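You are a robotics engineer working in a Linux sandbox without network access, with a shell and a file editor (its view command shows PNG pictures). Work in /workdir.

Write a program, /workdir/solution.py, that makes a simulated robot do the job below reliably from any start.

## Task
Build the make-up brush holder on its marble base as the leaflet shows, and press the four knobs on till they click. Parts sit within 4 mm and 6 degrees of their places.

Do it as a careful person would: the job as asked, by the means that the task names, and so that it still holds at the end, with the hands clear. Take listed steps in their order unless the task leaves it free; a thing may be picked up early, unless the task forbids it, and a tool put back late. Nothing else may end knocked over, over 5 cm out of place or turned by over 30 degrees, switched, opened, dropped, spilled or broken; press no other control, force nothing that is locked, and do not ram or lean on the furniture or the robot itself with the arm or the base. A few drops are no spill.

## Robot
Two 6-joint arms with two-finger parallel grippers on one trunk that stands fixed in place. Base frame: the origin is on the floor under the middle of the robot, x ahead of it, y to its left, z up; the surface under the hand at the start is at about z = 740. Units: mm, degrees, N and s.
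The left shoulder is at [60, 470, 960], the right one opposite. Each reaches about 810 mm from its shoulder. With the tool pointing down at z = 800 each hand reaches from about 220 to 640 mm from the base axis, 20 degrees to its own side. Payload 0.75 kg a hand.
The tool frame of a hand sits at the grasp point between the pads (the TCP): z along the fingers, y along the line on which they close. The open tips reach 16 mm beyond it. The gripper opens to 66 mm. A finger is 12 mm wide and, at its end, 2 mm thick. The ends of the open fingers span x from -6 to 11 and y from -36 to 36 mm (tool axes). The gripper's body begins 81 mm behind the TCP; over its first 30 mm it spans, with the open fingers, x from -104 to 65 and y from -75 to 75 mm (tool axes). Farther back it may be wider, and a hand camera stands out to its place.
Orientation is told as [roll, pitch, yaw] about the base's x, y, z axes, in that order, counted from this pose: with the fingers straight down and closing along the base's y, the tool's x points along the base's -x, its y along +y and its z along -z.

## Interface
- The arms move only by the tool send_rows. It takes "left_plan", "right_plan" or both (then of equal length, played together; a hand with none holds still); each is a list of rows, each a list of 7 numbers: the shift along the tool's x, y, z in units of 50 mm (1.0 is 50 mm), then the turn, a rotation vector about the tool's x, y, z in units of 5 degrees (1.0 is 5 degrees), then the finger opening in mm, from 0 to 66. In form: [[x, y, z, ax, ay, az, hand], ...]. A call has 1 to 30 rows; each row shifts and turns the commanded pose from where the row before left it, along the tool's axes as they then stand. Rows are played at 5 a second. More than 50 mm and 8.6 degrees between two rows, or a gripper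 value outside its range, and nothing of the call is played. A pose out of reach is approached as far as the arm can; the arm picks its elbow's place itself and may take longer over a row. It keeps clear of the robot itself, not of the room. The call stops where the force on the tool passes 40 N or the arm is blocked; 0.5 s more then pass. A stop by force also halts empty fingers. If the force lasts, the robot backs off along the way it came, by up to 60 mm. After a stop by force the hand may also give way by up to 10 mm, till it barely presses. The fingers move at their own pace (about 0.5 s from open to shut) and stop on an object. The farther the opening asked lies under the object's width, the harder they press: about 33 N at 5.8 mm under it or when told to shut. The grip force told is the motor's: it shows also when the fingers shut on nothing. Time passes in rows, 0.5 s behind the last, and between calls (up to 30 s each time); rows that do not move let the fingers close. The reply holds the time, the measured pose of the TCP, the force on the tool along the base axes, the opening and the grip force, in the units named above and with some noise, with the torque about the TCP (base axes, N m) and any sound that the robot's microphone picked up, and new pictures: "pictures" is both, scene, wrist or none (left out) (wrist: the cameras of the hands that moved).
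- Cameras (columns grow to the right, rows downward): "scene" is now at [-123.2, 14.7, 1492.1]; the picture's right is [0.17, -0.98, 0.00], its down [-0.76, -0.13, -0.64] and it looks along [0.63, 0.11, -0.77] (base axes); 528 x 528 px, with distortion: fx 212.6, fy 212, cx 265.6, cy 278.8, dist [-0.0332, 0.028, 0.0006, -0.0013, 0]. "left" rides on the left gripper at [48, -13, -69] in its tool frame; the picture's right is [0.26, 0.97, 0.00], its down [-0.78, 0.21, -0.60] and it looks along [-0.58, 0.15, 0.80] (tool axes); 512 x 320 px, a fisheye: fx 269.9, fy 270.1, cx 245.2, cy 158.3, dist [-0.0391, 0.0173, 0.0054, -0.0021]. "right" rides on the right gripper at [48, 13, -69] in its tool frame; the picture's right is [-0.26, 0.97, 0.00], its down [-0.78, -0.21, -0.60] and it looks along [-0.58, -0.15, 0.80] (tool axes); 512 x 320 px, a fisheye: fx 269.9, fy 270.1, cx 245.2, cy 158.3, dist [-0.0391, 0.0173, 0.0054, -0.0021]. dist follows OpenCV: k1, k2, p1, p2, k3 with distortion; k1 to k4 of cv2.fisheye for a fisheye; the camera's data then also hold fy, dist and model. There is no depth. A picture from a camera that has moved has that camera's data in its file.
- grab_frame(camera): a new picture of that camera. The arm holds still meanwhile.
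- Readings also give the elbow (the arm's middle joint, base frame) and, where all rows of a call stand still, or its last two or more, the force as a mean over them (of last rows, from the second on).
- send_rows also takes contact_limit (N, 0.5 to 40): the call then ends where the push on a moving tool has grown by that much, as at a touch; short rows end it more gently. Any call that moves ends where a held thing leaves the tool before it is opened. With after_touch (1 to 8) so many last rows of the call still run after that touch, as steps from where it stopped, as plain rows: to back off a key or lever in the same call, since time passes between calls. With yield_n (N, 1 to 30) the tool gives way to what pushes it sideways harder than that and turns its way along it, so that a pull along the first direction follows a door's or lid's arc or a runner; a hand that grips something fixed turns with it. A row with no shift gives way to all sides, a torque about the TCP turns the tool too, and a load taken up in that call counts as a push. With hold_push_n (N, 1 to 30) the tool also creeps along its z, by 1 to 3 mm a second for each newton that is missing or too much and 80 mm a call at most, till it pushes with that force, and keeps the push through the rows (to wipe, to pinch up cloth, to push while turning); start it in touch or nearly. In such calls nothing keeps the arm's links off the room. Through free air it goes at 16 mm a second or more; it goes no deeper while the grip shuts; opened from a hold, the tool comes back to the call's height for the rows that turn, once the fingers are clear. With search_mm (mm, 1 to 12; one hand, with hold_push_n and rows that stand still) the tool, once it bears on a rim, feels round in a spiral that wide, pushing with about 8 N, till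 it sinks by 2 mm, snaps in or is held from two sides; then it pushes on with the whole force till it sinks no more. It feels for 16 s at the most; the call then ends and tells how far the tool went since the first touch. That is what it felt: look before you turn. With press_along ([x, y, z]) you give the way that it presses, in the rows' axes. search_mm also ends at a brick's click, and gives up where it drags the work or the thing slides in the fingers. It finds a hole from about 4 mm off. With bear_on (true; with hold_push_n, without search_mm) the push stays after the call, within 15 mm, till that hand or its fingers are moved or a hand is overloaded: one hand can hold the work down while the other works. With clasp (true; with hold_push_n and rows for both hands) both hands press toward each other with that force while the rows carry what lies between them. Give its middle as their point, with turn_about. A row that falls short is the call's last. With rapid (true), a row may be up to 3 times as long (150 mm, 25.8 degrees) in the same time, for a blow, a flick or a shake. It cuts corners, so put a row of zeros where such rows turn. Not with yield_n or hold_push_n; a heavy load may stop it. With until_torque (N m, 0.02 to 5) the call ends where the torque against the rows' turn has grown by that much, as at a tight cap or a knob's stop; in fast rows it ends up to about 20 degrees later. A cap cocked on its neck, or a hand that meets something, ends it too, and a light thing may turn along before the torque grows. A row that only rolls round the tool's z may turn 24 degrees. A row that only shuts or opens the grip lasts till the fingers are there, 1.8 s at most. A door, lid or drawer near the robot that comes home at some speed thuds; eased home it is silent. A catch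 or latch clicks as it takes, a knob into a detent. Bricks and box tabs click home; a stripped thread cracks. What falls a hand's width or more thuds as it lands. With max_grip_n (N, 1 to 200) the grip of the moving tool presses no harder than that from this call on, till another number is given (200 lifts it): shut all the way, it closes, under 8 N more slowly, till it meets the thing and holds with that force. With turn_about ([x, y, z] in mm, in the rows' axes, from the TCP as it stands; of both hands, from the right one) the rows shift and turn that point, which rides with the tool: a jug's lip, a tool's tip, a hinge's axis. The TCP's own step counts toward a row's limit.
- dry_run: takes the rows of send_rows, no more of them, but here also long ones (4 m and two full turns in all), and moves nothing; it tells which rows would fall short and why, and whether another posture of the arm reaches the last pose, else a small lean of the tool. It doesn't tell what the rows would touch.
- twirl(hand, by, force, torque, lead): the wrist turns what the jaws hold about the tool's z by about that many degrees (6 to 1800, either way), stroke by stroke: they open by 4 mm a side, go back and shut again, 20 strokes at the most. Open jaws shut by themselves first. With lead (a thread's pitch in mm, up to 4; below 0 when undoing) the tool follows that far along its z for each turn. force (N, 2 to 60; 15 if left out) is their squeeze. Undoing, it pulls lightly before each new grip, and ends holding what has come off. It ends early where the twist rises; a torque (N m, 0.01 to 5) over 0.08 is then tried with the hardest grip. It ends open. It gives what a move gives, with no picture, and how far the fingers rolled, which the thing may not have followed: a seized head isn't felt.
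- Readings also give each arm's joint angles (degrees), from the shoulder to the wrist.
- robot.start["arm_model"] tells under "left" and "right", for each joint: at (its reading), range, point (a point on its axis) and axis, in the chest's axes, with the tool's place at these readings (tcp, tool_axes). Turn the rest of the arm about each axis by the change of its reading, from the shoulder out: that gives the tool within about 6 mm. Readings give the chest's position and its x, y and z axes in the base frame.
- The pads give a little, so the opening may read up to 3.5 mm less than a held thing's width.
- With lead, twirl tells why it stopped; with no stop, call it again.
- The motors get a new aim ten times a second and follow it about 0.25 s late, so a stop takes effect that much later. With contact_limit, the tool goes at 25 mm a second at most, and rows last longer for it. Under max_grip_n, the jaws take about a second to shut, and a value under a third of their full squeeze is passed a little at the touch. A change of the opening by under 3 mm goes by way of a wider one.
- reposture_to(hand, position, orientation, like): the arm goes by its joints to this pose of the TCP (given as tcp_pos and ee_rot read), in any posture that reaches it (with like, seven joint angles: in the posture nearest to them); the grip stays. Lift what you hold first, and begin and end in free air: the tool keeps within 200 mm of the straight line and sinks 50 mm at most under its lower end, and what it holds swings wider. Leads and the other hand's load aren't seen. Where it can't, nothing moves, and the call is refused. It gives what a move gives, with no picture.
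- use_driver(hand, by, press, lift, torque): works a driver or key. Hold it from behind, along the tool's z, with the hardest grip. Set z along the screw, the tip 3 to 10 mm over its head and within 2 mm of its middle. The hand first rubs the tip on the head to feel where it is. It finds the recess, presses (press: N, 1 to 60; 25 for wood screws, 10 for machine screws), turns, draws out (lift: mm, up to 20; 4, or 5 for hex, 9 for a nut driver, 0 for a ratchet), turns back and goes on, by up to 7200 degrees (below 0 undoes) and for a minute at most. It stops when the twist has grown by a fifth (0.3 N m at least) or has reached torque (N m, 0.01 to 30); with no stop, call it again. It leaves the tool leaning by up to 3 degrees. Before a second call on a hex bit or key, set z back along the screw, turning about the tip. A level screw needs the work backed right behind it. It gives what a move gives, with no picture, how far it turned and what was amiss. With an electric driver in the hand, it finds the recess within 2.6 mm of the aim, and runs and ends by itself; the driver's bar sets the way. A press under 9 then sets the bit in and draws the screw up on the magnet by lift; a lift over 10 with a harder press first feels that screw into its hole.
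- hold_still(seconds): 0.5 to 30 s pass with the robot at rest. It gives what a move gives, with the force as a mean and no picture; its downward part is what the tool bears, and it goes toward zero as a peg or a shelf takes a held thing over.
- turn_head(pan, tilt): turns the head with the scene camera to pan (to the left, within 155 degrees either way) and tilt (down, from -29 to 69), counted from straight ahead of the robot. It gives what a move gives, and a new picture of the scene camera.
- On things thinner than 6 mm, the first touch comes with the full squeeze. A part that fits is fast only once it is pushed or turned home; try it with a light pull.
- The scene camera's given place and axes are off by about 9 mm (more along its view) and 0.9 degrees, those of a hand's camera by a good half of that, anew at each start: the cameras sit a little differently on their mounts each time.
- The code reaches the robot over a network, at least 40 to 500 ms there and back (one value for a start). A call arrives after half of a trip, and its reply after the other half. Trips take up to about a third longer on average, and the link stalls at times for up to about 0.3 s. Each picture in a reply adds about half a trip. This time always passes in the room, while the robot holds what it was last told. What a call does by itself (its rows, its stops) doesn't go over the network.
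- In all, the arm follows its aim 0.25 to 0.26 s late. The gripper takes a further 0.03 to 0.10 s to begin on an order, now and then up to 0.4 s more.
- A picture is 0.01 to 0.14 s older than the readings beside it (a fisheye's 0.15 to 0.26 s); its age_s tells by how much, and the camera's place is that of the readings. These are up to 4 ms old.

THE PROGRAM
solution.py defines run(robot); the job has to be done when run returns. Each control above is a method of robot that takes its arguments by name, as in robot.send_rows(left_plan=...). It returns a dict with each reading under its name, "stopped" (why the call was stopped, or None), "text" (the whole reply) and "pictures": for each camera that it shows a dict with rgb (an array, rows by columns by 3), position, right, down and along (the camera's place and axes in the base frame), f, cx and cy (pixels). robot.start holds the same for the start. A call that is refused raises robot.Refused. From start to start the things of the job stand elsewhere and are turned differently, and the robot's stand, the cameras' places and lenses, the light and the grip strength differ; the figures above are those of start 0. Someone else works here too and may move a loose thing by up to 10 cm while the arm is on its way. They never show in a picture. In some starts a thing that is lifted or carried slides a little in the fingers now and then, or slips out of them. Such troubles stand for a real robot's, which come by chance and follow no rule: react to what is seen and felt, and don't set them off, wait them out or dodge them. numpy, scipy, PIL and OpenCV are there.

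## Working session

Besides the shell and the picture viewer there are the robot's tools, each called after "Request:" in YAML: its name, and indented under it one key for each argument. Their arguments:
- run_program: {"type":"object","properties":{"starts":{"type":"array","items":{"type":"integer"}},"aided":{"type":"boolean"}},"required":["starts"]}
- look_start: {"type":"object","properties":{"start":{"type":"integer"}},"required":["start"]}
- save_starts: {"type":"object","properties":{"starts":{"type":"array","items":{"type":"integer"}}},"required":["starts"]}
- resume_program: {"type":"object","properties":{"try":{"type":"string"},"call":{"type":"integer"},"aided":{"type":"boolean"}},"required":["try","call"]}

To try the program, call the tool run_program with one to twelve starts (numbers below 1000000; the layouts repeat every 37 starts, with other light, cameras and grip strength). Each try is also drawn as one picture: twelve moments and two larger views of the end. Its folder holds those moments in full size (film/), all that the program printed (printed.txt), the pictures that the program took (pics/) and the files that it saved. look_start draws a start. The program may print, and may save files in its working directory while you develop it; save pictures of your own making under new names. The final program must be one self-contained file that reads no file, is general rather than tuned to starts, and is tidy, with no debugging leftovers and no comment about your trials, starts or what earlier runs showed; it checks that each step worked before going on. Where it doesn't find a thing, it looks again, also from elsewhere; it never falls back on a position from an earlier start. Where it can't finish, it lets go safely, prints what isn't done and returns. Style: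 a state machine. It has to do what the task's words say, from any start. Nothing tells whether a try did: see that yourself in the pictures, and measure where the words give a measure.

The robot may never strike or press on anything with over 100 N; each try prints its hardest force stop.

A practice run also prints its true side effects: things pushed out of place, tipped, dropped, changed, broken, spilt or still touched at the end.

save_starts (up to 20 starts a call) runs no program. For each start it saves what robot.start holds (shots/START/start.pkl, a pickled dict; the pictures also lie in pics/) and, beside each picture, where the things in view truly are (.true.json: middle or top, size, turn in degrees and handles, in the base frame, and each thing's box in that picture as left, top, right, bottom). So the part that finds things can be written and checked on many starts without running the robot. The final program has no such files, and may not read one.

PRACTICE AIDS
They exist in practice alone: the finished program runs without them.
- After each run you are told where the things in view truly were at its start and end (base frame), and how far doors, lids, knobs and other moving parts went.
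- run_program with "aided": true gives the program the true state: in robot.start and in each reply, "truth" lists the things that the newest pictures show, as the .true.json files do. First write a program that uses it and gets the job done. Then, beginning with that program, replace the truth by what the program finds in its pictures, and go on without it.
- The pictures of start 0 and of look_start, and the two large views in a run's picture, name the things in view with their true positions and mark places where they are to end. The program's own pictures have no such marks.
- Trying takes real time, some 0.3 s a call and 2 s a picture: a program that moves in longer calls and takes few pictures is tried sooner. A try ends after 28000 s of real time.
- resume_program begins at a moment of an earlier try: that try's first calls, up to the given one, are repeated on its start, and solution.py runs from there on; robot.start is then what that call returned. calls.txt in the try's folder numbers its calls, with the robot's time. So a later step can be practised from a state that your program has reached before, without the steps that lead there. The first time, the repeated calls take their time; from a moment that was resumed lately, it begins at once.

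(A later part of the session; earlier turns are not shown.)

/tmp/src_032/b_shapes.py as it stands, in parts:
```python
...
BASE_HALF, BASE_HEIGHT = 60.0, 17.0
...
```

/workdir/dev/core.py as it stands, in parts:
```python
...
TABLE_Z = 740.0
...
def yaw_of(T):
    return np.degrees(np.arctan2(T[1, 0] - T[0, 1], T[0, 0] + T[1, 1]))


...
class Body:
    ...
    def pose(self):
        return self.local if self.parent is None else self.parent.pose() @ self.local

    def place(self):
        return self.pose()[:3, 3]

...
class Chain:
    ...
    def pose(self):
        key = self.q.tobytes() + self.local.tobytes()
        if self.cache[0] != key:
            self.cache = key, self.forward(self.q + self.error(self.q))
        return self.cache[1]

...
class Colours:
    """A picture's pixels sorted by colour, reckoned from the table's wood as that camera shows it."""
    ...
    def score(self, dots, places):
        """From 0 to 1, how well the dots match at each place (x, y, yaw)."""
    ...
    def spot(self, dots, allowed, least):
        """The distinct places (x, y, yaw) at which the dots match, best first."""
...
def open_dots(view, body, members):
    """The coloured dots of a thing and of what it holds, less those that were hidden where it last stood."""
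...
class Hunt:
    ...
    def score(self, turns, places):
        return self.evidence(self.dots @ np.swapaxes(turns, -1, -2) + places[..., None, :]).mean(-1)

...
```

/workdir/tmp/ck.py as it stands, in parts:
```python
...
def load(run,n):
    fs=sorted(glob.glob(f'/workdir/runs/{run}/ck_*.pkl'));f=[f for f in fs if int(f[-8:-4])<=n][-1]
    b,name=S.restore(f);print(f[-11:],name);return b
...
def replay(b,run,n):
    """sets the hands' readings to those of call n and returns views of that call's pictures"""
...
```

View /workdir/runs/032_start151/v195.jpg

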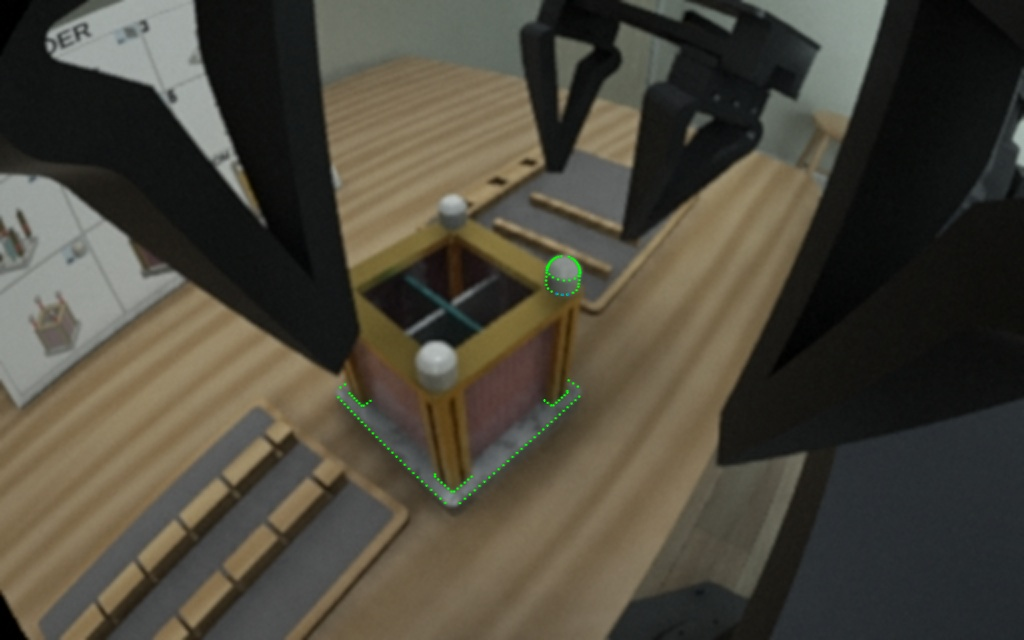

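```bash
cd /workdir; cat dev/mont.py | head -20; cat src/ca_find.py; python - <<'E'
import cv2,numpy as np
ims=[cv2.resize(cv2.imread(f'/workdir/runs/032_start117/v{n:03d}.jpg'),None,fx=.6,fy=.6) for n in (13,15,18,21)]
cv2.imwrite('/workdir/tmp/m.jpg',np.vstack([np.hstack(ims[:2]),np.hstack(ims[2:])]))
E
```

```text
import sys,cv2,numpy as np
def mont(ims,cols,out):
    h=max(i.shape[0] for i in ims);w=max(i.shape[1] for i in ims)
    rows=(len(ims)+cols-1)//cols
    M=np.zeros((rows*h,cols*w,3),np.uint8)
    for k,i in enumerate(ims):
        r,c=divmod(k,cols);M[r*h:r*h+i.shape[0],c*w:c*w+i.shape[1]]=i
    cv2.imwrite(out,M)
if __name__=='__main__':
    out=sys.argv[1];cols=int(sys.argv[2]);s=float(sys.argv[3])
    ims=[]
    for f in sys.argv[4:]:
        i=cv2.imread(f);i=cv2.resize(i,None,fx=s,fy=s,interpolation=cv2.INTER_CUBIC if s>=1 else cv2.INTER_AREA)
        cv2.putText(i,'/'.join(f.split('/')[-3:])[-34:],(3,14),0,0.45,(0,255,255),1);ims.append(i)
    mont(ims,cols,out)


# ---------------------------------------------------------------- finding things by their colours

TABLE_CELLS = np.concatenate(np.meshgrid(np.arange(150, 800, 8.0), np.arange(-600, 600, 8.0), [TABLE_Z]), -1)


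def ramp(x, zero, one):
    return np.clip((x - zero) / (one - zero), 0, 1)


def wood_among(samples):
    """The table's colour: the commonest among the warmer samples, since the floor and the boards are greyer."""
    warmth = samples[:, 0] - samples[:, 2]
    middle = np.percentile(warmth, 80)
    for _ in range(3):
        alike = abs(warmth - middle) < 0.1
        middle = np.median(warmth[alike])
    return np.median(samples[alike], 0)


class Colours:
    """A picture's pixels sorted by colour, reckoned from the table's wood as that camera shows it."""

    def __init__(self, view, woods):
        self.view = view
        logs = np.log(cv2.GaussianBlur(view.image, (0, 0), 0.7) + 6)
        if view.camera not in woods:
            uv = view.pixels(TABLE_CELLS[20:-20, 20:-12])
            woods[view.camera] = wood_among(sample(logs, uv)[sample(view.hidden, uv, True, 1) == 0])
        red, light, blue = np.moveaxis(logs - woods[view.camera], -1, 0)
        red, blue = red - light, blue - light
        grey = ramp(abs(red + 0.18), 0.17, 0.09) * ramp(blue, 0.08, 0.17)
        maps = [ramp(blue, -0.12, -0.26), ramp(red, 0.0, 0.1) * ramp(blue, 0.08, 0.17), ramp(red, -0.26, -0.4), grey,
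                grey * ramp(light, -0.1, 0.2), ramp(np.hypot(red, blue), 0.12, 0.08) * ramp(light, -0.6, -0.4)]
        self.maps = np.dstack(maps) * (view.hidden == 0)[..., None]
        self.glare = (light > 0.15) & (red < -0.04)
        self.smooth = np.dstack([cv2.GaussianBlur(m, (0, 0), 1.3) for m in maps])

    def read(self, points, tints):
        """How much each point shows its colour, and whether it is in the picture."""
        u, v, inside = self.view.cells(points)
        return self.smooth[v, u, tints], inside & (self.view.hidden[v, u] == 0)

    def score(self, dots, places):
        """From 0 to 1, how well the dots match at each place (x, y, yaw)."""
        xy = places[:, :1] + 1j * places[:, 1:2] + np.exp(1j * RAD * places[:, 2:]) * (dots[:, 0] + 1j * dots[:, 1])
        points = np.stack([xy.real, xy.imag, np.broadcast_to(dots[:, 2], xy.shape)], -1)
        values, seen = self.read(points, dots[:, 3].astype(int))
        weights = dots[:, 4]
        match = np.where(seen, values, np.where(weights > 0, 0.45, 0.25)) @ weights
        return match / weights[weights > 0].sum()

    def shows(self, body):
        """Whether the picture has the body's colour where it should be; None if that place is hidden."""
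        dots = body.shape.dots[body.shape.dots[:, 4] > 0]
        points = apply(body.pose(), dots[:, :3])
        values, seen = self.read(points, np.where(dots[:, 3] == PALE, GREY, dots[:, 3]).astype(int))
        seen &= ~blocked(self.view.camera.place(), points, [b for b in self.view.bodies if b is not body])
        return bool(values[seen].mean() > 0.3) if seen.sum() > 1 else None

    def shows_most(self, bodies):
        """Whether most of the bodies show, and of two sorts: a row of like things would match in several places."""
        shown = [body.shape for body in bodies if self.shows(body)]
        return len(shown) >= 0.6 * len(bodies) and len(set(shown)) >= min(2, len({body.shape for body in bodies}))

    def seeds(self, dots, count):
        """Random places that put one of the dots on a pixel of its colour."""
        rng, C, places = self.view.rng, self.view.camera.pose(), [np.zeros((0, 3))]
        marks = dots[dots[:, 4] > 0]
        for tint in np.unique(marks[:, 3]):
            pixels = np.argwhere(self.maps[..., int(tint)] > 0.5)[:, ::-1]
            if len(pixels):
                dot = rng.choice(marks[marks[:, 3] == tint], count)
                ray = rays(self.view.pic, rng.choice(pixels, count)) @ C[:3, :3].T
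                hit = C[:3, 3] + ray * ((dot[:, 2] - C[2, 3]) / np.minimum(ray[:, 2], -0.01))[:, None]
                yaw = rng.uniform(-180, 180, count)
                xy = hit[:, 0] + 1j * hit[:, 1] - np.exp(1j * RAD * yaw) * (dot[:, 0] + 1j * dot[:, 1])
                places.append(np.c_[xy.real, xy.imag, yaw])
        return np.concatenate(places)

    def spot(self, dots, allowed, least):
        """The distinct places (x, y, yaw) at which the dots match, best first."""
        places = self.seeds(dots, 16000)
        places = places[(abs(places[:, :2] - (520, 0)) < (380, 640)).all(1)]
        places = (places if allowed is None else places[allowed(places)])[:12000]
        places = distinct(places[np.argsort(-self.score(dots, places))][:1500], 12.0, 60)
        if not len(places):
            return places
        for width in (8.0, 6.0, 4.0, 3.0, 2.0, 1.0):
            steps = self.view.rng.normal(0, width, (16, 3)) * (1, 1, 0.7) * (np.arange(16) > 0)[:, None]
            tried = places[:, None] + steps
            scores = self.score(dots, tried.reshape(-1, 3)).reshape(-1, 16)
            places, best = tried[np.arange(len(places)), scores.argmax(1)], scores.max(1)
        return distinct(places[np.argsort(-best)][:(best > least).sum()], 16.0, 12)

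    def knobs(self, shape):
        """The places (x, y) of small pale things with no pale thing beside them."""
        return self.spot(shape.dots + (0, 0, TABLE_Z + 3, 0, 0), None, 0.88)[:, :2]

    def table(self):
        """Points of bare table."""
        values, seen = self.read(TABLE_CELLS, WOOD)
        bare = cv2.morphologyEx((seen & (values > 0.7)).astype(np.uint8), cv2.MORPH_OPEN, np.ones((5, 5), np.uint8))
        return TABLE_CELLS[bare > 0][:, :2]


def distinct(places, apart, most):
    kept = []
    while len(places) and len(kept) < most:
        kept.append(places[0])
        places = places[np.linalg.norm(places[:, :2] - places[0, :2], axis=1) > apart]
    return np.reshape(kept, (-1, 3))


def open_dots(view, body, members):
    """The coloured dots of a thing and of what it holds, less those that were hidden where it last stood."""
    pieces, dots = [body, *members], []
    for piece in pieces:
        own = piece.shape.dots
        if body.placed:
            others = [other for other in pieces if other is not piece]
            own = own[~blocked(view.camera.place(), apply(piece.pose(), own[:, :3]), others)]
        dots.append(np.c_[apply(np.eye(4) if piece is body else piece.local, own[:, :3]), own[:, 3:]])
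    return np.concatenate(dots)


def locate(colours, body, members, height=0.0, allowed=None):
    """Finds a thing that stands on the table by its colours, then by the edges of it and of what it holds."""
    view, belief, results = colours.view, body.belief, []
    dots = open_dots(view, body, members) + (0, 0, TABLE_Z + height, 0, 0)
    edged = [piece for piece in (body, *members) if len(piece.shape.rows)]
    before, saved = (body.parent, body.placed, view.bodies), belief.save()
    view.bodies = list({*view.bodies, body, *members})
    for x, y, yaw in colours.spot(dots, allowed, 0.55)[:4]:
        body.put(None, frame((x, y, TABLE_Z + height), yaw=yaw), [4, 4, 0.4, 0.15, 0.15, 2.5])
        if view.fit(edged, need=0.42, least=0.25 * body_share(edged)):
            if body in edged or colours.shows_most(members):
                results.append(((view.support - 0.25) * view.exposed, belief.save()))
        belief.restore(saved)
    if results:
        belief.restore(max(results, key=lambda result: result[0])[1])
    else:
        body.parent, body.placed, view.bodies = before
    return bool(results)


def body_share(bodies):
    """The weight of edges that a clear view of the bodies would give."""
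    return sum(0.4 * body.shape.rows[:, 18].sum() for body in bodies)
```

View /workdir/tmp/m.jpg

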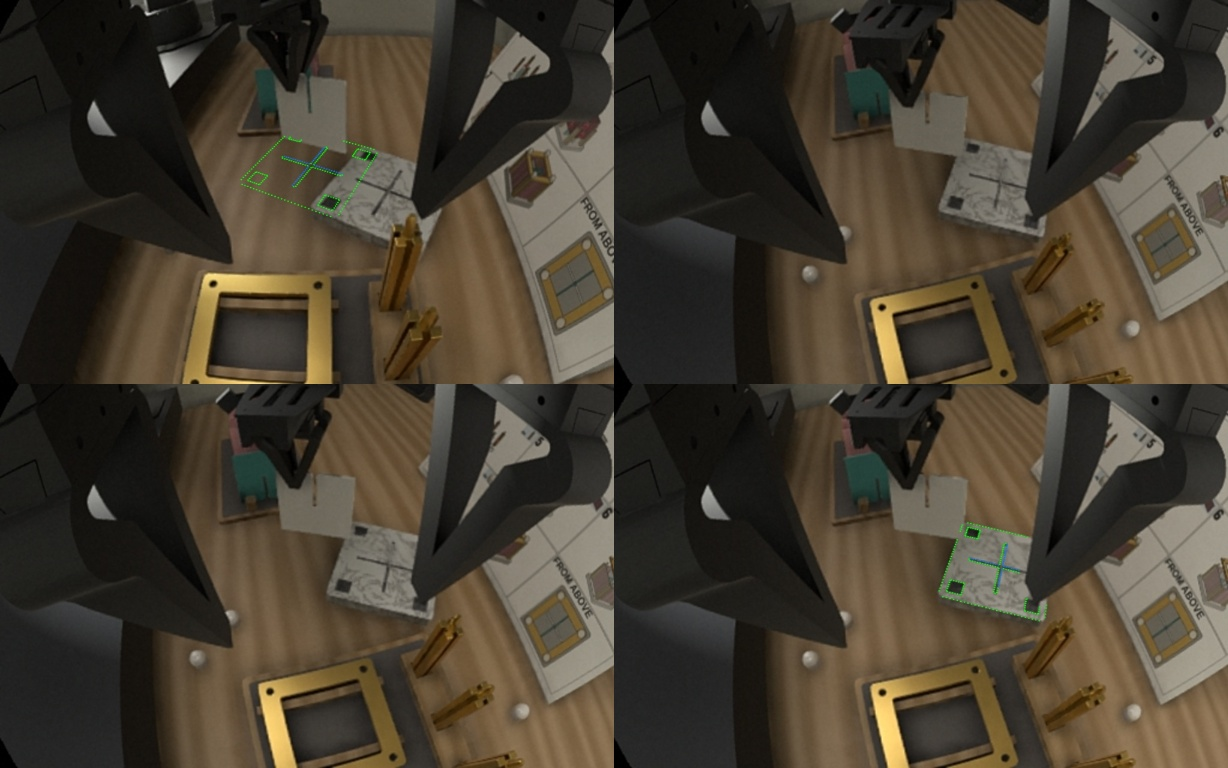

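```bash
cd /workdir; grep -n "def base_shape" -A26 src/b_shapes.py; python dev/build.py tmp/dbg.py; cd tmp; cat > t79.py <<'E'
from ck import *
b=load('032_start117',84)
for n in (87,95,103):
    try:v=replay(b,'032_start117',n)[0]
    except Exception as e:print(e);continue
    c=Colours(v,b.rig.woods);dots=open_dots(v,b.base,[])+(0,0,TABLE_Z+BASE_HEIGHT,0,0)
    print(n,c.score(dots,np.array([[460,47.6,-32.],[460,47.6,58.],[460,47.6,148.],[460,47.6,-122.]])).tolist(),yaw_of(b.base.pose()),b.base.place())
    p=c.spot(dots,None,0.3);print(p[:4].tolist(),c.score(dots,p[:4]).tolist())
cv2.imwrite('m.png',np.vstack([np.hstack([c.maps[...,k] for k in (3,4)]),np.hstack([c.maps[...,k] for k in (5,0)])])[::-1,::-1]*255)
E
python t79.py
```

```text
128:def base_shape():
129-    """Origin in the middle of the top face."""
130-    s = Shape(OFF_GREY)
131-    s.loop(rectangle(BASE_HALF, BASE_HALF), 0, trim=6.0, step=4.0, crease=DARKER)
132-    for corner in CORNERS:
133-        s.loop(rectangle(SOCKET_HALF, SOCKET_HALF, corner)[::-1], 0, crease=DARKER, rim=DARKER, step=2.5)
134-    w, n = GROOVE_WIDTH / 2, GROOVE_HALF
135-    arm = np.array([(w, -w, 0), (n, -w, 0), (n, w, 0)])
136-    cross = np.concatenate([arm @ turn([0, 0, 90 * k]).T for k in range(4)])[::-1, :2]
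137-    s.loop(cross, 0, crease=DARKER, rim=DARKER, trim=1.5)
138-    s.box((-BASE_HALF + 1, -BASE_HALF + 1, -BASE_HEIGHT), (BASE_HALF - 1, BASE_HALF - 1, 0))
139-    s.paint(np.r_[square(55, 0, (-28, 0, 28, 55)), square(22, 0, (22,))], PALE, 1.0)
140-    s.paint(square(67, 0, (-50, -25, 0, 25, 50)), PALE, -0.8)
141-    s.paint(square(PITCH, 0, (PITCH,)), PALE, -0.2)
142-    return s
143-
144-
145-def plate_shape(size, colour, tint, slot=None, faint=0.09):
146-    """Origin in the middle of the lower edge, x along it; slot gives the heights of the cut."""
147-    s = Shape(colour, faint)
148-    w, h, t = size[0] / 2, size[1], PLATE_HALF
149-    spans = [(-w, w)] if slot is None else [(-w, -4.0), (4.0, w)]
150-    for y in (-1, 1):
151-        for x in (-1, 1):
152-            s.edge((x * w, y * t, 0), (x * w, y * t, h), (0, y, 0), (x, 0, 0), margin=2.5)
153-            if slot:
154-                s.edge((x * 1.9, y * t, slot[0]), (x * 1.9, y * t, slot[1]), (0, y, 0), (-x, 0, 0), margin=5.0)
ck_0084.pkl recover
87 [0.4019726286591969, 0.40197262865919686, 0.4019726286591969, 0.4019726286591969] -26.791086319253736 [378.7  88.4 757. ]
[[460.37921481829864, 46.63045813222326, 59.994347274585955], [893.3096916009584, 44.70148944378419, 117.193094857881], [842.8810429600401, 23.478388751398985, 8.762792083500482], [803.7935910049139, 17.97533414151183, -93.28859779931294]] [0.4361036190347522, 0.3615001097321509, 0.3539131298288702, 0.348771968752262]
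95 [0.44531983320840823, 0.44531983320840823, 0.44531983320840823, 0.4453198332084082] -26.791086319253736 [378.7  88.4 757. ]
[[459.68737611986734, 48.82040793834384, 61.607099303065134], [648.4706689875152, -11.421048193118327, -77.42605158371022], [473.1413286441919, 36.23570440878067, 123.39828382362847], [833.1058593798898, 23.31182579791107, -78.94671864783189]] [0.516902783660136, 0.35360246345254515, 0.34994855902283234, 0.3481641766615211]
103 [0.5812651129653559, 0.5812651129653559, 0.5812651129653559, 0.5812651129653559] -26.791086319253736 [378.7  88.4 757. ]
[[460.14811103237713, 47.15009335268229, -120.49513168689592], [463.9125522157219, 31.497287435398455, -139.93817815579766], [897.796831796741, 46.66063658942948, -62.20010514397042], [646.4721790270821, -15.671677202209914, -164.4362541400851]] [0.6257203806034404, 0.3787619282545233, 0.3589834874868391, 0.35331423380615884][ WARN:0@0.722] global loadsave.cpp:1063 imwrite_ Unsupported depth image for selected encoder is fallbacked to CV_8U.
```

View /workdir/tmp/m.png

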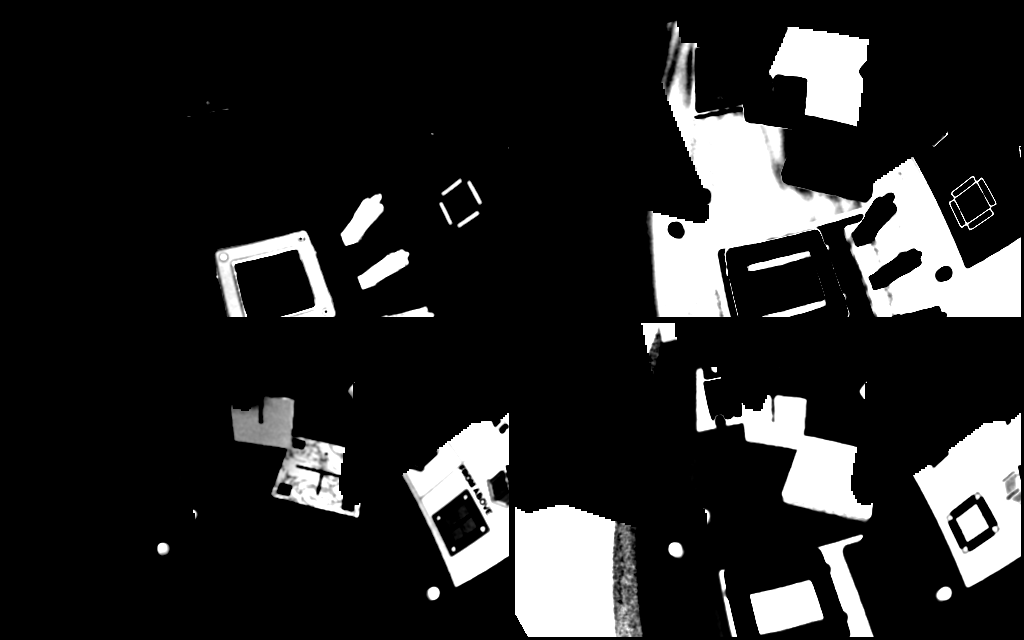

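```bash
cd /workdir; grep -B4 -A5 "base is not" runs/032_start108/log.txt | cut -c1-220; echo -----;  grep -B3 -A5 "base is not" runs/032_start165/log.txt | cut -c1-220 | head -60; cat src/g_fit.py | sed -n 1,175p
```

```text
[604 962s] press [ 0.  -0.5 -2.8 -0.2  0.3 -0.2]
[605 963s] press [-0.2 -1.2 -2.9 -0.2  0.6 -0.6]
[606 964s] press [-0.7 -1.4 -3.3 -0.4  1.3 -1. ]
       v160 marbl hid r!0.00/1 l!0.21/4 r!0.00/1 l!0.26/4 r!0.00/1 l!0.28/4;
[607 965s] TROUBLE Gone('the marble base is not where it should be')
[607 965s] == recover
[607 965s] == carry_on
   locate v162 marble base True r:0.63/74 [276.6 192.2 757.2] -14
[610 971s] note_knobs [519. 375.] [332. 146.] [247.  -8.] [263. -56.]
[610 971s] == change_view
-----
       v157 knob  r:0.65/9 r!0.22/11 r!0.20/13 r!0.06/13 r!0.06/11 r!0.13/9; knob  r:0.47/8 r!0.19/13 r!0.15/14 r!0.17/16 r!0.24/10 r!0.22/9;
[535 936s] == carry
       v159 marbl hid l!0.00/0 r!0.00/0;
[538 944s] TROUBLE Gone('the marble base is not where it should be')
[538 944s] == recover
[538 944s] == carry_on
   locate v161 marble base True l:0.57/86 [278.2 104.3 757.1] -94
[542 956s] note_knobs [226. -57.] [ 441. -336.] [238. 150.]
[542 956s] == change_view
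[545 968s] == carry
       v162 marbl hid l!0.00/0 r!0.00/0;
[546 969s] TROUBLE Gone('the marble base is not where it should be')
[546 969s] == recover
[546 969s] == carry_on
   locate v164 marble base True l:0.58/86 [278.3 104.3 757.1] -95
[550 981s] note_knobs [226. -57.] [ 441. -336.] [238. 149.]
[550 981s] == change_view
[553 992s] == carry
       v165 marbl hid l!0.00/0 r!0.00/0;
[554 994s] TROUBLE Gone('the marble base is not where it should be')
[554 994s] == recover
[554 994s] == carry_on
   locate v167 marble base True l:0.58/86 [277.8 104.5 757.1] -95
[558 1006s] note_knobs [226. -57.] [ 441. -336.] [238. 149.]
[558 1006s] == change_view
[561 1017s] == carry
       v168 marbl hid l!0.00/0 r!0.00/0;
[562 1018s] TROUBLE Gone('the marble base is not where it should be')
[562 1018s] == recover
[562 1018s] == carry_on
   locate v170 marble base True l:0.55/98 [278.3 103.2 756.8] -95
[566 1032s] note_knobs [226. -58.] [ 441. -336.] [238. 148.]
[566 1032s] == change_view
[569 1044s] == carry
       v171 marbl hid l!0.00/0 r!0.00/0;
[570 1045s] TROUBLE Gone('the marble base is not where it should be')
[570 1045s] == recover
[570 1045s] == carry_on
   locate v173 marble base True l:0.56/96 [277.8 103.5 756.8] -95
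[574 1059s] note_knobs [226. -58.] [ 441. -336.] [237. 148.]
[574 1059s] == change_view


# ---------------------------------------------------------------- seating a part

REST_LEAN = 19.0  # how far the white divider can lean in its groove
RAMP = 30.0  # how far the teal divider is tilted to catch it
ASIDE = 9.5  # how far off the white one's middle it does so
BASE_DOUBTS = [(k, k, 0, 0, 0, k) for k in (0.3, 2.5, 7.0)]
LEAN_DOUBTS = [(0.1, 0.1, 0.1, 0.5, 0.5, 0.2), (0.3, 0.3, 0.5, 2.0, 2.0, 0.6)]
SEAT_DOUBTS = {WHITE: [(0.2, 0.2, 0.2, 1.0, 0.1, 0.2), (0.3, 0.3, 0.7, 5.0, 0.3, 0.3)],
               FRAME: [(k, k, 0.3 * k, 0.2 * k, 0.2 * k, 0.4 * k) for k in (0.5, 2.5)],
               KNOB: [(k, k, k, 0, 0, 0) for k in (0.6, 2.0)]}


def confirm_base(views, base):
    """Finds the base, which may have been pushed, and with it the errors of the arms that look at it."""
    guesses = [guess(base, doubt) for doubt in BASE_DOUBTS] + [view.camera.parent.parent.loosen for view in views]
    if not confirm(views, base, guesses, need=0.42):
        raise Gone(base)


def confirm_seated(views, part):
    """Finds how a part stands in its seat; the white divider alone can lean far to either side."""
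    doubts = SEAT_DOUBTS.get(part.kind, LEAN_DOUBTS)
    guesses = [guess(part, doubt) for doubt in doubts]
    if part.kind is WHITE:
        guesses += [guess(part, doubts[-1], shift=frame(R=turn([lean, 0, 0]))) for lean in (-22, 22)]
    return confirm(views, part, guesses, part.kind.need)


def foot_heights(kind, X):
    low, high = kind.shape.span()
    return apply(X, corners_of(low, high * (1, 1, 0)))[:, 2]


def at_seat(kind, X):
    """Whether a part at this pose in its seat's frame is all the way down."""
    return foot_heights(kind, X).max() < kind.slack and norm(X[:2, 3]) < 4 and lean_of(X) < 6


def corner_pose(corner, tilt, inset, height):
    """A part tilted so that the given corner is lowest, and drawn back from that corner's walls."""
    sign = np.sign(corner[:2])
    return frame((*(-sign * inset), height)) @ about(corner, (-sign[1] * tilt[1], sign[0] * tilt[0], 0))


def stray(attempt):
    """After the first attempts, each aims a little beside the place where the seat was seen."""
    return (attempt > 1) * 1.3 * np.array([np.cos(2.4 * attempt), np.sin(2.4 * attempt), 0])


class Fitter:
    """Brings the part in a hand into its seat. Poses are those of the part, in the seat's frame."""

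    def __init__(self, hand, base, seat, mates, sights):
        self.hand, self.base, self.seat, self.mates, self.sights = hand, base, seat, mates, sights
        self.rig, self.part, self.kind, self.watcher = hand.rig, hand.load, hand.load.kind, hand.rig.other(hand)
        self.attempts, self.heard_before = 0, len(self.rig.sounds)

    def world(self):
        return self.base.pose() @ self.seat

    def tool(self, X):
        return self.world() @ X @ inverse(self.part.local)

    def above(self, height):
        """The tool's pose that holds the part so far over the mouth of its seat."""
        return self.tool(raised(self.kind.entry + height))

    def pose(self, body=None):
        return inverse(self.world()) @ (body or self.part).pose()

    def height(self, point=(0, 0, 0)):
        return apply(self.pose(), point)[2]

    def over(self, mate, height):
        """The place on the seat's floor under a point of a mate's axis."""
        return apply(self.pose(mate), (0, 0, height)) * (1, 1, 0)

    def held_end(self):
        return np.sign(inverse(self.part.local)[0, 3])

    def engaged(self):
        return norm(self.pose()[:2, 3]) < 45 and self.height() < self.kind.entry + 20

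    def towards_arm(self, axis):
        """1 if this axis of the seat points to the arm's shoulder, else -1."""
        return 1 if apply(inverse(self.world()), self.hand.chain.shoulder)[axis] > 0 else -1

    def seated(self):
        return at_seat(self.kind, self.pose())

    def clicked(self):
        sounds = self.rig.sounds[self.heard_before:]
        return sounds.rfind("snap") > sounds.rfind("pop")

    def stops(self):
        """The heights at which the part is looked at on its way down. A plate may have swung in the fingers."""
        return [36, 12] if self.kind in PLATES and ease(self.hand, self.above(36)) > 0 else [12]

    def watch(self, shun=None):
        """Sets the other hand to see the seat from the side that this hand's camera cannot judge."""
        poses = [self.tool(np.eye(4))] + [self.above(height) for height in self.stops()]
        if self.kind is TEAL:
            poses.append(self.tool(astride(white_lean(self), 85, RAMP * np.sign(white_lean(self)), 0)))

        def merit(eye):
            across = abs(unit((eye - self.world()[:3, 3])[:2]) @ unit(poses[0][:2, 1]))
            return -2 * abs(across - 0.8) - (0 if shun is None else 4 * (norm(eye - shun) < 70))

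        try:
            go_look(self.watcher, apply(self.world(), self.sights), 160, 38, poses, merit)
        except Trouble:
            if norm(self.pose()[:2, 3]) < 60:
                raise
            travel(self.hand, poses[1])  # this arm may have been in the other's way
            self.watch(shun)

    def look(self, slide=0.3):
        """Finds the base, the part in the fingers and its mates with both hands' cameras."""
        views = self.rig.look(self.watcher, self.hand)
        confirm_base(views, self.base)
        self.confirm_grip(views[::-1], slide)
        for mate in self.mates:
            if confirm_seated(views, mate) is False and self.kind is TEAL and self.height() > 70:
                raise Gone(mate)

    def confirm_grip(self, views, slide):
        """Finds how the part sits in the fingers: it may have slid or swung, or have been pushed up."""
        part, tool, need = self.part, self.hand.pose(), self.kind.need
        slides = [(k, 0.1, k, 0.2, k + 0.2, 0.2) for k in (slide, 3.0, 8.0)]
        guesses = [guess(part, doubt, tool) for doubt in slides]
        guesses += [view.camera.parent.parent.loosen for view in views[::-1] if view.matched < 8]
        if self.kind is POST:
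            guesses += [guess(part, slides[1], tool, raised(-drop)) for drop in (12, 24)]
        if self.kind is not KNOB:
            pad = apply(inverse(part.local), (3, 0, 8))
            swings = [about(pad, angle * part.local[1, :3]) for angle in (-11, 11, -22, 22, -33, 33)]
            guesses += [guess(part, slides[1], tool, swing) for swing in swings]
        least = 5.5 if self.kind is PANE and self.height() < 20 else 3
        if confirm(views, part, guesses, need, 0.62 if self.kind is POST else 0.52, least=least) is False:
            raise Gone(part)
        if self.height() < -1.9:
            confirm(views, part, [guess(part, slides[1], tool, raised(rise)) for rise in (0, 7)], need, 1.0, 0.03)

    def hover(self, X, point=(0, 0, 0), slack=0.8):
        self.hand.glide(self.tool(X), step=8)
        self.hand.settle(self.tool(X), apply(self.part.local, point), (slack, 1.2), tries=4)

    def press(self, *poses, step=1.5, push=(0, 0, 0)):
        self.hand.glide(*map(self.tool, poses), step=step, push=self.world()[:3, :3] @ push, free=False)

    def trace(self, poses):
        """Goes through the poses, one a row."""
        self.hand.play([self.hand.angles(self.tool(X)) for X in poses], free=False)

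    def lowest(self):
        return foot_heights(self.kind, self.pose()).min()

    def lift(self, height):
        self.press(raised(height - self.lowest()) @ self.pose(), step=4)

    def drag(self, X, corner, way, depth):
        """Pushes a corner that rests on a rim ever harder towards its place in pose X. True if it dropped in.

        Each push goes sideways first and down afterwards, since the joints' friction differs for the two.
        """
        rim = self.height(corner)
        X = raised(rim - apply(X, corner)[2]) @ X
        for force in (0.5, 1.1, 1.8, 2.6):
            self.press(X, step=9, push=force * unit(way) - 1.5 * UP)
            if self.height(corner) > rim - 1.6:
                self.press(raised(-depth) @ X, step=9, push=force * unit(way))
            if self.height(corner) < rim - 1.6:
                return True
```

```bash
cd /workdir; python dev/mont.py tmp/m.jpg 2 0.55 runs/032_start165/v{159,160,165,166}.jpg runs/032_start108/v{160,161}.jpg; grep -n "^def confirm(" -B14 -A40 src/c_filter.py; sed -n '/574 1059s. == change_view/,+8p' runs/032_start165/log.txt | cut -c1-200
```

```text
342-            return False
343-        self.belief.cov = root @ np.linalg.solve(information, root.T)
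344-        return True
345-
346-
347-def guess(body, doubt, about=None, shift=np.eye(4)):
348-    """A function that moves the body by the shift and makes its pose less certain."""
349-    def make():
350-        body.join(body.parent, shift)
351-        body.loosen(doubt, about)
352-
353-    return make
354-
355-
356:def confirm(views, body, guesses, need=0.3, enough=0.52, bias=0.07, least=3):
357-    """Fits a body under one guess after another until it matches well enough, and keeps the best.
358-
359-    The first guess is favoured by the bias. Gives the number of the guess kept, counted from 1,
360-    False if the body is not there, and None if it is hidden. Further guesses are made only if the least
361-    length of its edges should show. Each view notes how much of it has matched.
362-    """
363-    belief = body.belief
364-    start, most, chosen = belief.save(), -np.inf, False
365-    for number, make in enumerate(guesses, 1):
366-        belief.restore(start)
367-        make()
368-        fitted = [view for view in views if view.fit([body], need if number == 1 else max(need, 0.4))]
369-        total = sum(view.exposed for view in views)
370-        matches = [view.support * view.exposed * (view in fitted) for view in views]
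371-        quality = (sum(matches) - 0.3 * sum(view.exposed for view in fitted)) / (total + 4)
372-        if number == 1:
373-            best, exposed = (belief.save(), matches), max(view.exposed for view in views)
374-        if fitted and quality > most + (bias if chosen == 1 else 0.01):
375-            best, most, chosen = (belief.save(), matches), quality, number
376-        if exposed < least or sum(matches) > enough * total:
377-            break
378-    belief.restore(best[0])
379-    for view, matched in zip(views, best[1]):
380-        view.matched = matched
381-    return chosen or (False if exposed > max(5, least) else None)
[574 1059s] == change_view
[576 1065s] == carry
       v174 marbl  l:0.81/18 r!0.00/0; knob  r:0.46/7 l:0.86/4; top  l:0.57/28 r:0.63/28;
[577 1066s] look [-1.6 -1.3 13.  -0.7  1.  -0.3] [0.5 0.4 0.3] [-0.4  0.7  0.8 -0.  -0.1  0.3]
[577 1066s] == seat knob 0
[578 1067s] hover [-0.   0.3 13.9 -0.1 -0.   0.1]
       v176 marbl  l:0.80/18 r!0.00/0; knob  r:0.44/7 l:0.86/5; top  l:0.56/28 r:0.64/29;
[579 1068s] look [ 0.2 -0.  14.3 -0.1 -0.3  0.1] [0.5 0.4 0.3] [-0.5  0.6  0.8 -0.1 -0.   0.3]
[581 1071s] hover [-0.5  0.8 13.4  0.1  0.1  0. ]
```

View /workdir/tmp/m.jpg

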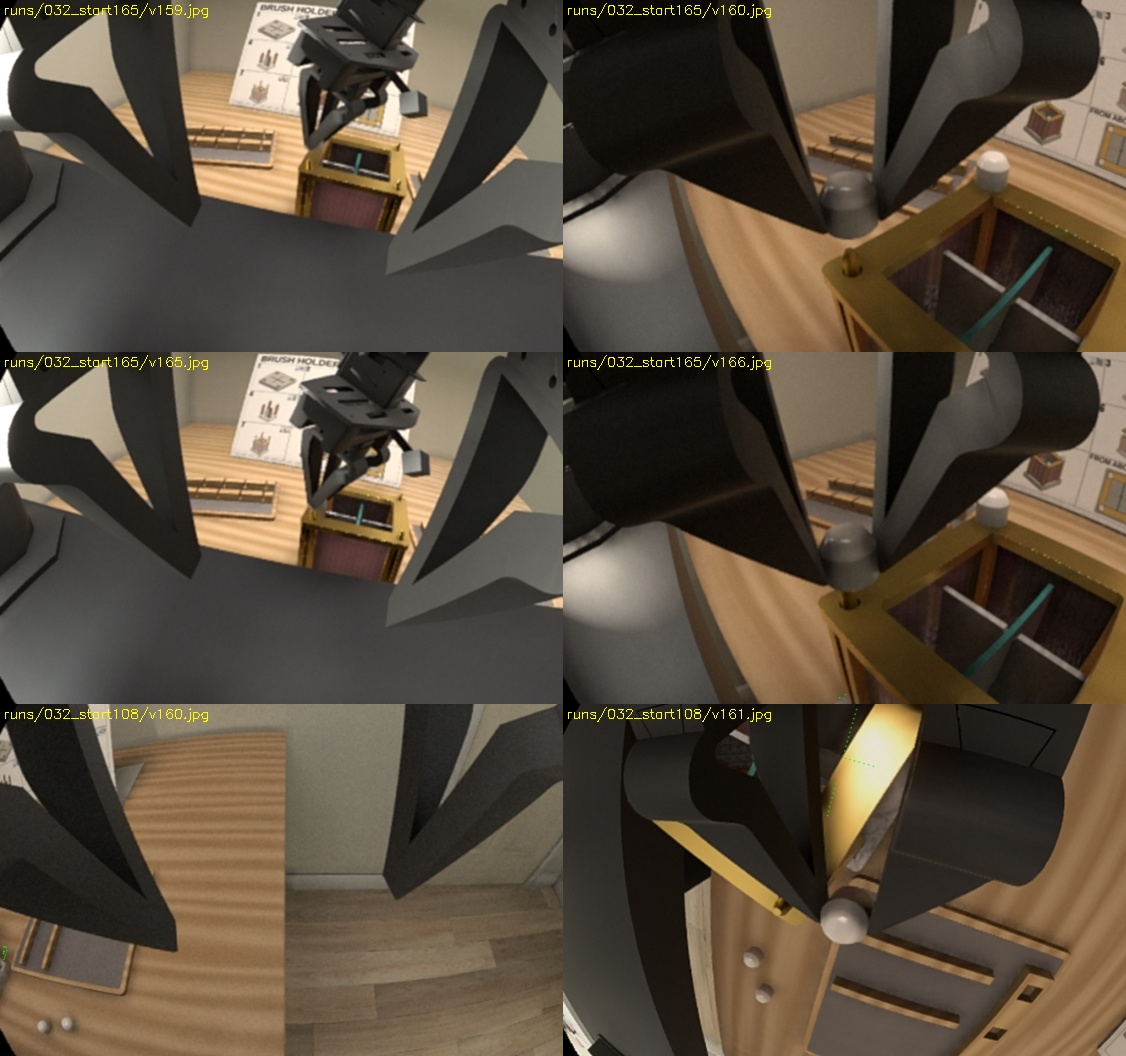

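```bash
cd /workdir; awk '/^\[5[3-9][0-9] |^\[6[0-2][0-9] /{p=1} /^\[627/{p=0} p' runs/032_start108/log.txt | cut -c1-170 | sed -n 1,75p; sed -n '/^def seat_knob/,/^ROUTINES/p' src/g_fit.py
```

```text
[541 840s] restage knob [262.7 -55.6 740. ] 0
[541 840s] == fetch
[541 840s] pick knob left [ 300.  -155.9  740. ] lean 0 tilt 32
       v147 knob  l:0.39/9 l!0.19/11 l!0.30/9 l!0.31/8 l!0.21/9 l!0.14/9; knob #6 l:0.30/9 l!0.21/11 l!0.25/10 l!0.26/8 l!0.21/8 l:0.55/10;
[548 857s] TROUBLE Unclear('the knob may lie on its side')
[548 857s] == recover
[551 861s] == study
       v149 knob  r:0.60/10 r:0.54/9 r:0.58/11 r!0.38/7 r:0.44/8 r:0.54/8 r!0.23/14 r!0.27/12 r!0.24/8 r!0.22/15 r!0.33/9 r!0.32/9 r!0.28/16 r!0.25/9 r!0.38/9 r!0.27/16 r
[563 890s] study True [ 292.7 -150.7  749.3] lean 90 140
[563 890s] == survey
[563 890s] == place_base
[563 890s] == fetch
[563 890s] pick knob left [ 298.8 -155.9  749.3] lean 90 tilt 60
       v152 knob  l:0.45/9 l:0.47/8 l!0.23/13 l!0.29/10 l!0.27/9 l!0.32/9; knob  l:0.41/9 l:0.40/8 l!0.17/14 l!0.21/11 l!0.23/9 l!0.23/9;
[578 923s] == carry
       v154 marbl #3 r!0.00/0 l!0.29/5 r!0.00/0 l!0.39/5 r!0.00/0 l:0.54/5; knob  l:0.76/6 r!0.00/0; top hid r!0.00/0 l!0.00/2;
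[583 936s] look [  8.4 -11.   19.6  -0.2   1.9  -5.9] [0.8 0.6 0.8] [-0.4 -0.1  0.6 -0.1 -0.   0. ]
[583 936s] == seat knob 0
[586 939s] hover [ 0.7 -0.2 13.  -0.1 -0.1  0.1]
       v156 marbl #3 r!0.00/1 l!0.33/5 r!0.00/1 l!0.34/5 r!0.00/1 l:0.75/5; knob  l:0.80/6 r!0.00/0; top hid r!0.00/0 l!0.00/2;
[587 940s] look [-0.4 -8.4 12.6 -0.2  0.4  5.9] [0.9 0.4 0.7] [-0.4 -0.1  0.6 -0.1 -0.   0. ]
[589 943s] hover [-0.   0.1 12.8  0.1 -0.1  0.1]
[590 945s] press [ 0.2 -0.2  2.4  0.  -0.  -0.1]
[591 946s] press [ 0.6  0.5 -1.4 -0.  -0.2  0. ]
[592 947s] press [ 0.5  0.  -1.7 -0.  -0.1 -0.2]
[593 948s] press [-0.1 -1.3 -1.6  0.   0.3 -0.5]
[594 949s] press [-0.5 -2.5 -1.5  0.1  1.2 -1.1]
[595 950s] press [-1.8 -3.1 -1.7  0.3  2.4 -2.1]
       v158 marbl #3 r!0.00/2 l!0.10/6 r!0.00/2 l!0.19/5 r!0.00/2 l:0.56/5; knob  l:0.80/6 r!0.00/0; top ABSENT r!0.00/0 l!0.08/13 r!0.00/0 l!0.10/12;
[596 951s] look [  7.4  -5.   -1.7   0.6   2.5 -16.9] [1.7 0.9 0.7] [-0.4 -0.1  0.6 -0.1 -0.   0. ]
[596 951s] == seat knob 1
[597 953s] press [  6.9  -6.4  12.    0.2   2.7 -17. ]
[600 957s] hover [ 0.4 -0.3 12.1 -0.2  0.2  0. ]
[601 959s] press [ 1.1 -0.8  2.5 -0.1  0.1 -0.2]
[602 961s] press [ 1.  -0.2 -2.5  0.  -0.2 -0.1]
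[603 962s] press [ 0.7 -0.2 -2.7 -0.2 -0.2 -0.1]
[604 962s] press [ 0.  -0.5 -2.8 -0.2  0.3 -0.2]
[605 963s] press [-0.2 -1.2 -2.9 -0.2  0.6 -0.6]
[606 964s] press [-0.7 -1.4 -3.3 -0.4  1.3 -1. ]
       v160 marbl hid r!0.00/1 l!0.21/4 r!0.00/1 l!0.26/4 r!0.00/1 l!0.28/4;
[607 965s] TROUBLE Gone('the marble base is not where it should be')
[607 965s] == recover
[607 965s] == carry_on
   locate v162 marble base True r:0.63/74 [276.6 192.2 757.2] -14
[610 971s] note_knobs [519. 375.] [332. 146.] [247.  -8.] [263. -56.]
[610 971s] == change_view
[612 973s] == carry
       v163 marbl  r:0.81/16 l:0.43/6; knob  l:0.75/6 r:0.75/7; knob  l:0.72/6 r:0.77/7 l:0.75/7 r:0.76/7; top  r:0.68/24 l:0.75/6;
[613 974s] look [-14.3  18.1  -5.2   0.6  -0.2  13.5] [0.4 0.3 0.3] [ 1.8  2.   1.1  0.4  0.  -0.6]
[613 974s] == seat knob 2
[614 976s] press [-14.3  17.1  13.7   0.5  -0.2  13.2]
[617 980s] hover [-0.4 -3.9 13.9  0.  -0.4 -0. ]
[618 982s] press [ 0.2 -1.3 10.6  1.1 -0.7  0. ]
[619 986s] trace [ 0.  -3.7  3.8  0.4  0.1  0. ]
[620 988s] HEARD snap STOP None
[620 988s] press [ 0.8 -0.3  1.2  0.5 -0.1 -0. ]
       v165 marbl  r:0.74/16 l!0.28/4; knob  l:0.78/6 r:0.81/8; top  r:0.65/25 l:0.83/7;
[621 989s] look [ 0.3 -0.7  1.1  0.2  0.6 -0. ] [0.5 0.3 0.3] [-0.1  0.6  0.8  0.2  0.  -0.4]
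[621 989s] == release knob 3
[624 993s] == check
       v167 marbl  r:0.75/16 l:0.46/10; knob  r:0.80/8 l:0.72/9;
   left at [ 0.2 -0.3  1.3 -0.  -0.  -0. ]
[626 995s] == survey
[626 995s] == place_base
SABOTAGE: shove from [277.1 192.2 757.1] -14.339052878386518
[626 995s] == shove
[626 995s] TROUBLE Trouble('there is no room to take the knob')
[626 995s] == recover
[631 1008s] note_knobs [520. 370.] [247.  -8.] [263. -56.]
[631 1008s] == survey
[631 1008s] == place_base
[631 1008s] == fetch
[631 1008s] pick knob left [262.7 -55.6 740. ] lean 0 tilt 15
       v170 knob  l:0.67/8 l!0.28/9 l!0.30/9 l!0.32/9 l!0.30/9 l!0.27/8; knob  l:0.66/9 l!0.29/9 l!0.26/9 l!0.29/9 l!0.27/9 l!0.23/9;
[643 1032s] == carry
def seat_knob(f, attempt):
    """The knob goes over the pin that stands out of the frame, and is pressed till it clicks."""
    def pin():
        holes = apply(f.pose(f.mates[0]), square(PITCH, 0, (PITCH,))) * (1, 1, 0)
        return min(holes, key=norm)

    if not f.clicked() and not slip_over(f, pin, attempt):
        return False
    for force in (3, 6, 10, 15):
        if not f.clicked():
            f.press(frame(pin() - 3 * UP), push=-force * UP)
    return True


ROUTINES = {WHITE: seat_white, TEAL: seat_teal, POST: seat_post, PANE: seat_pane, FRAME: seat_frame, KNOB: seat_knob}
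```

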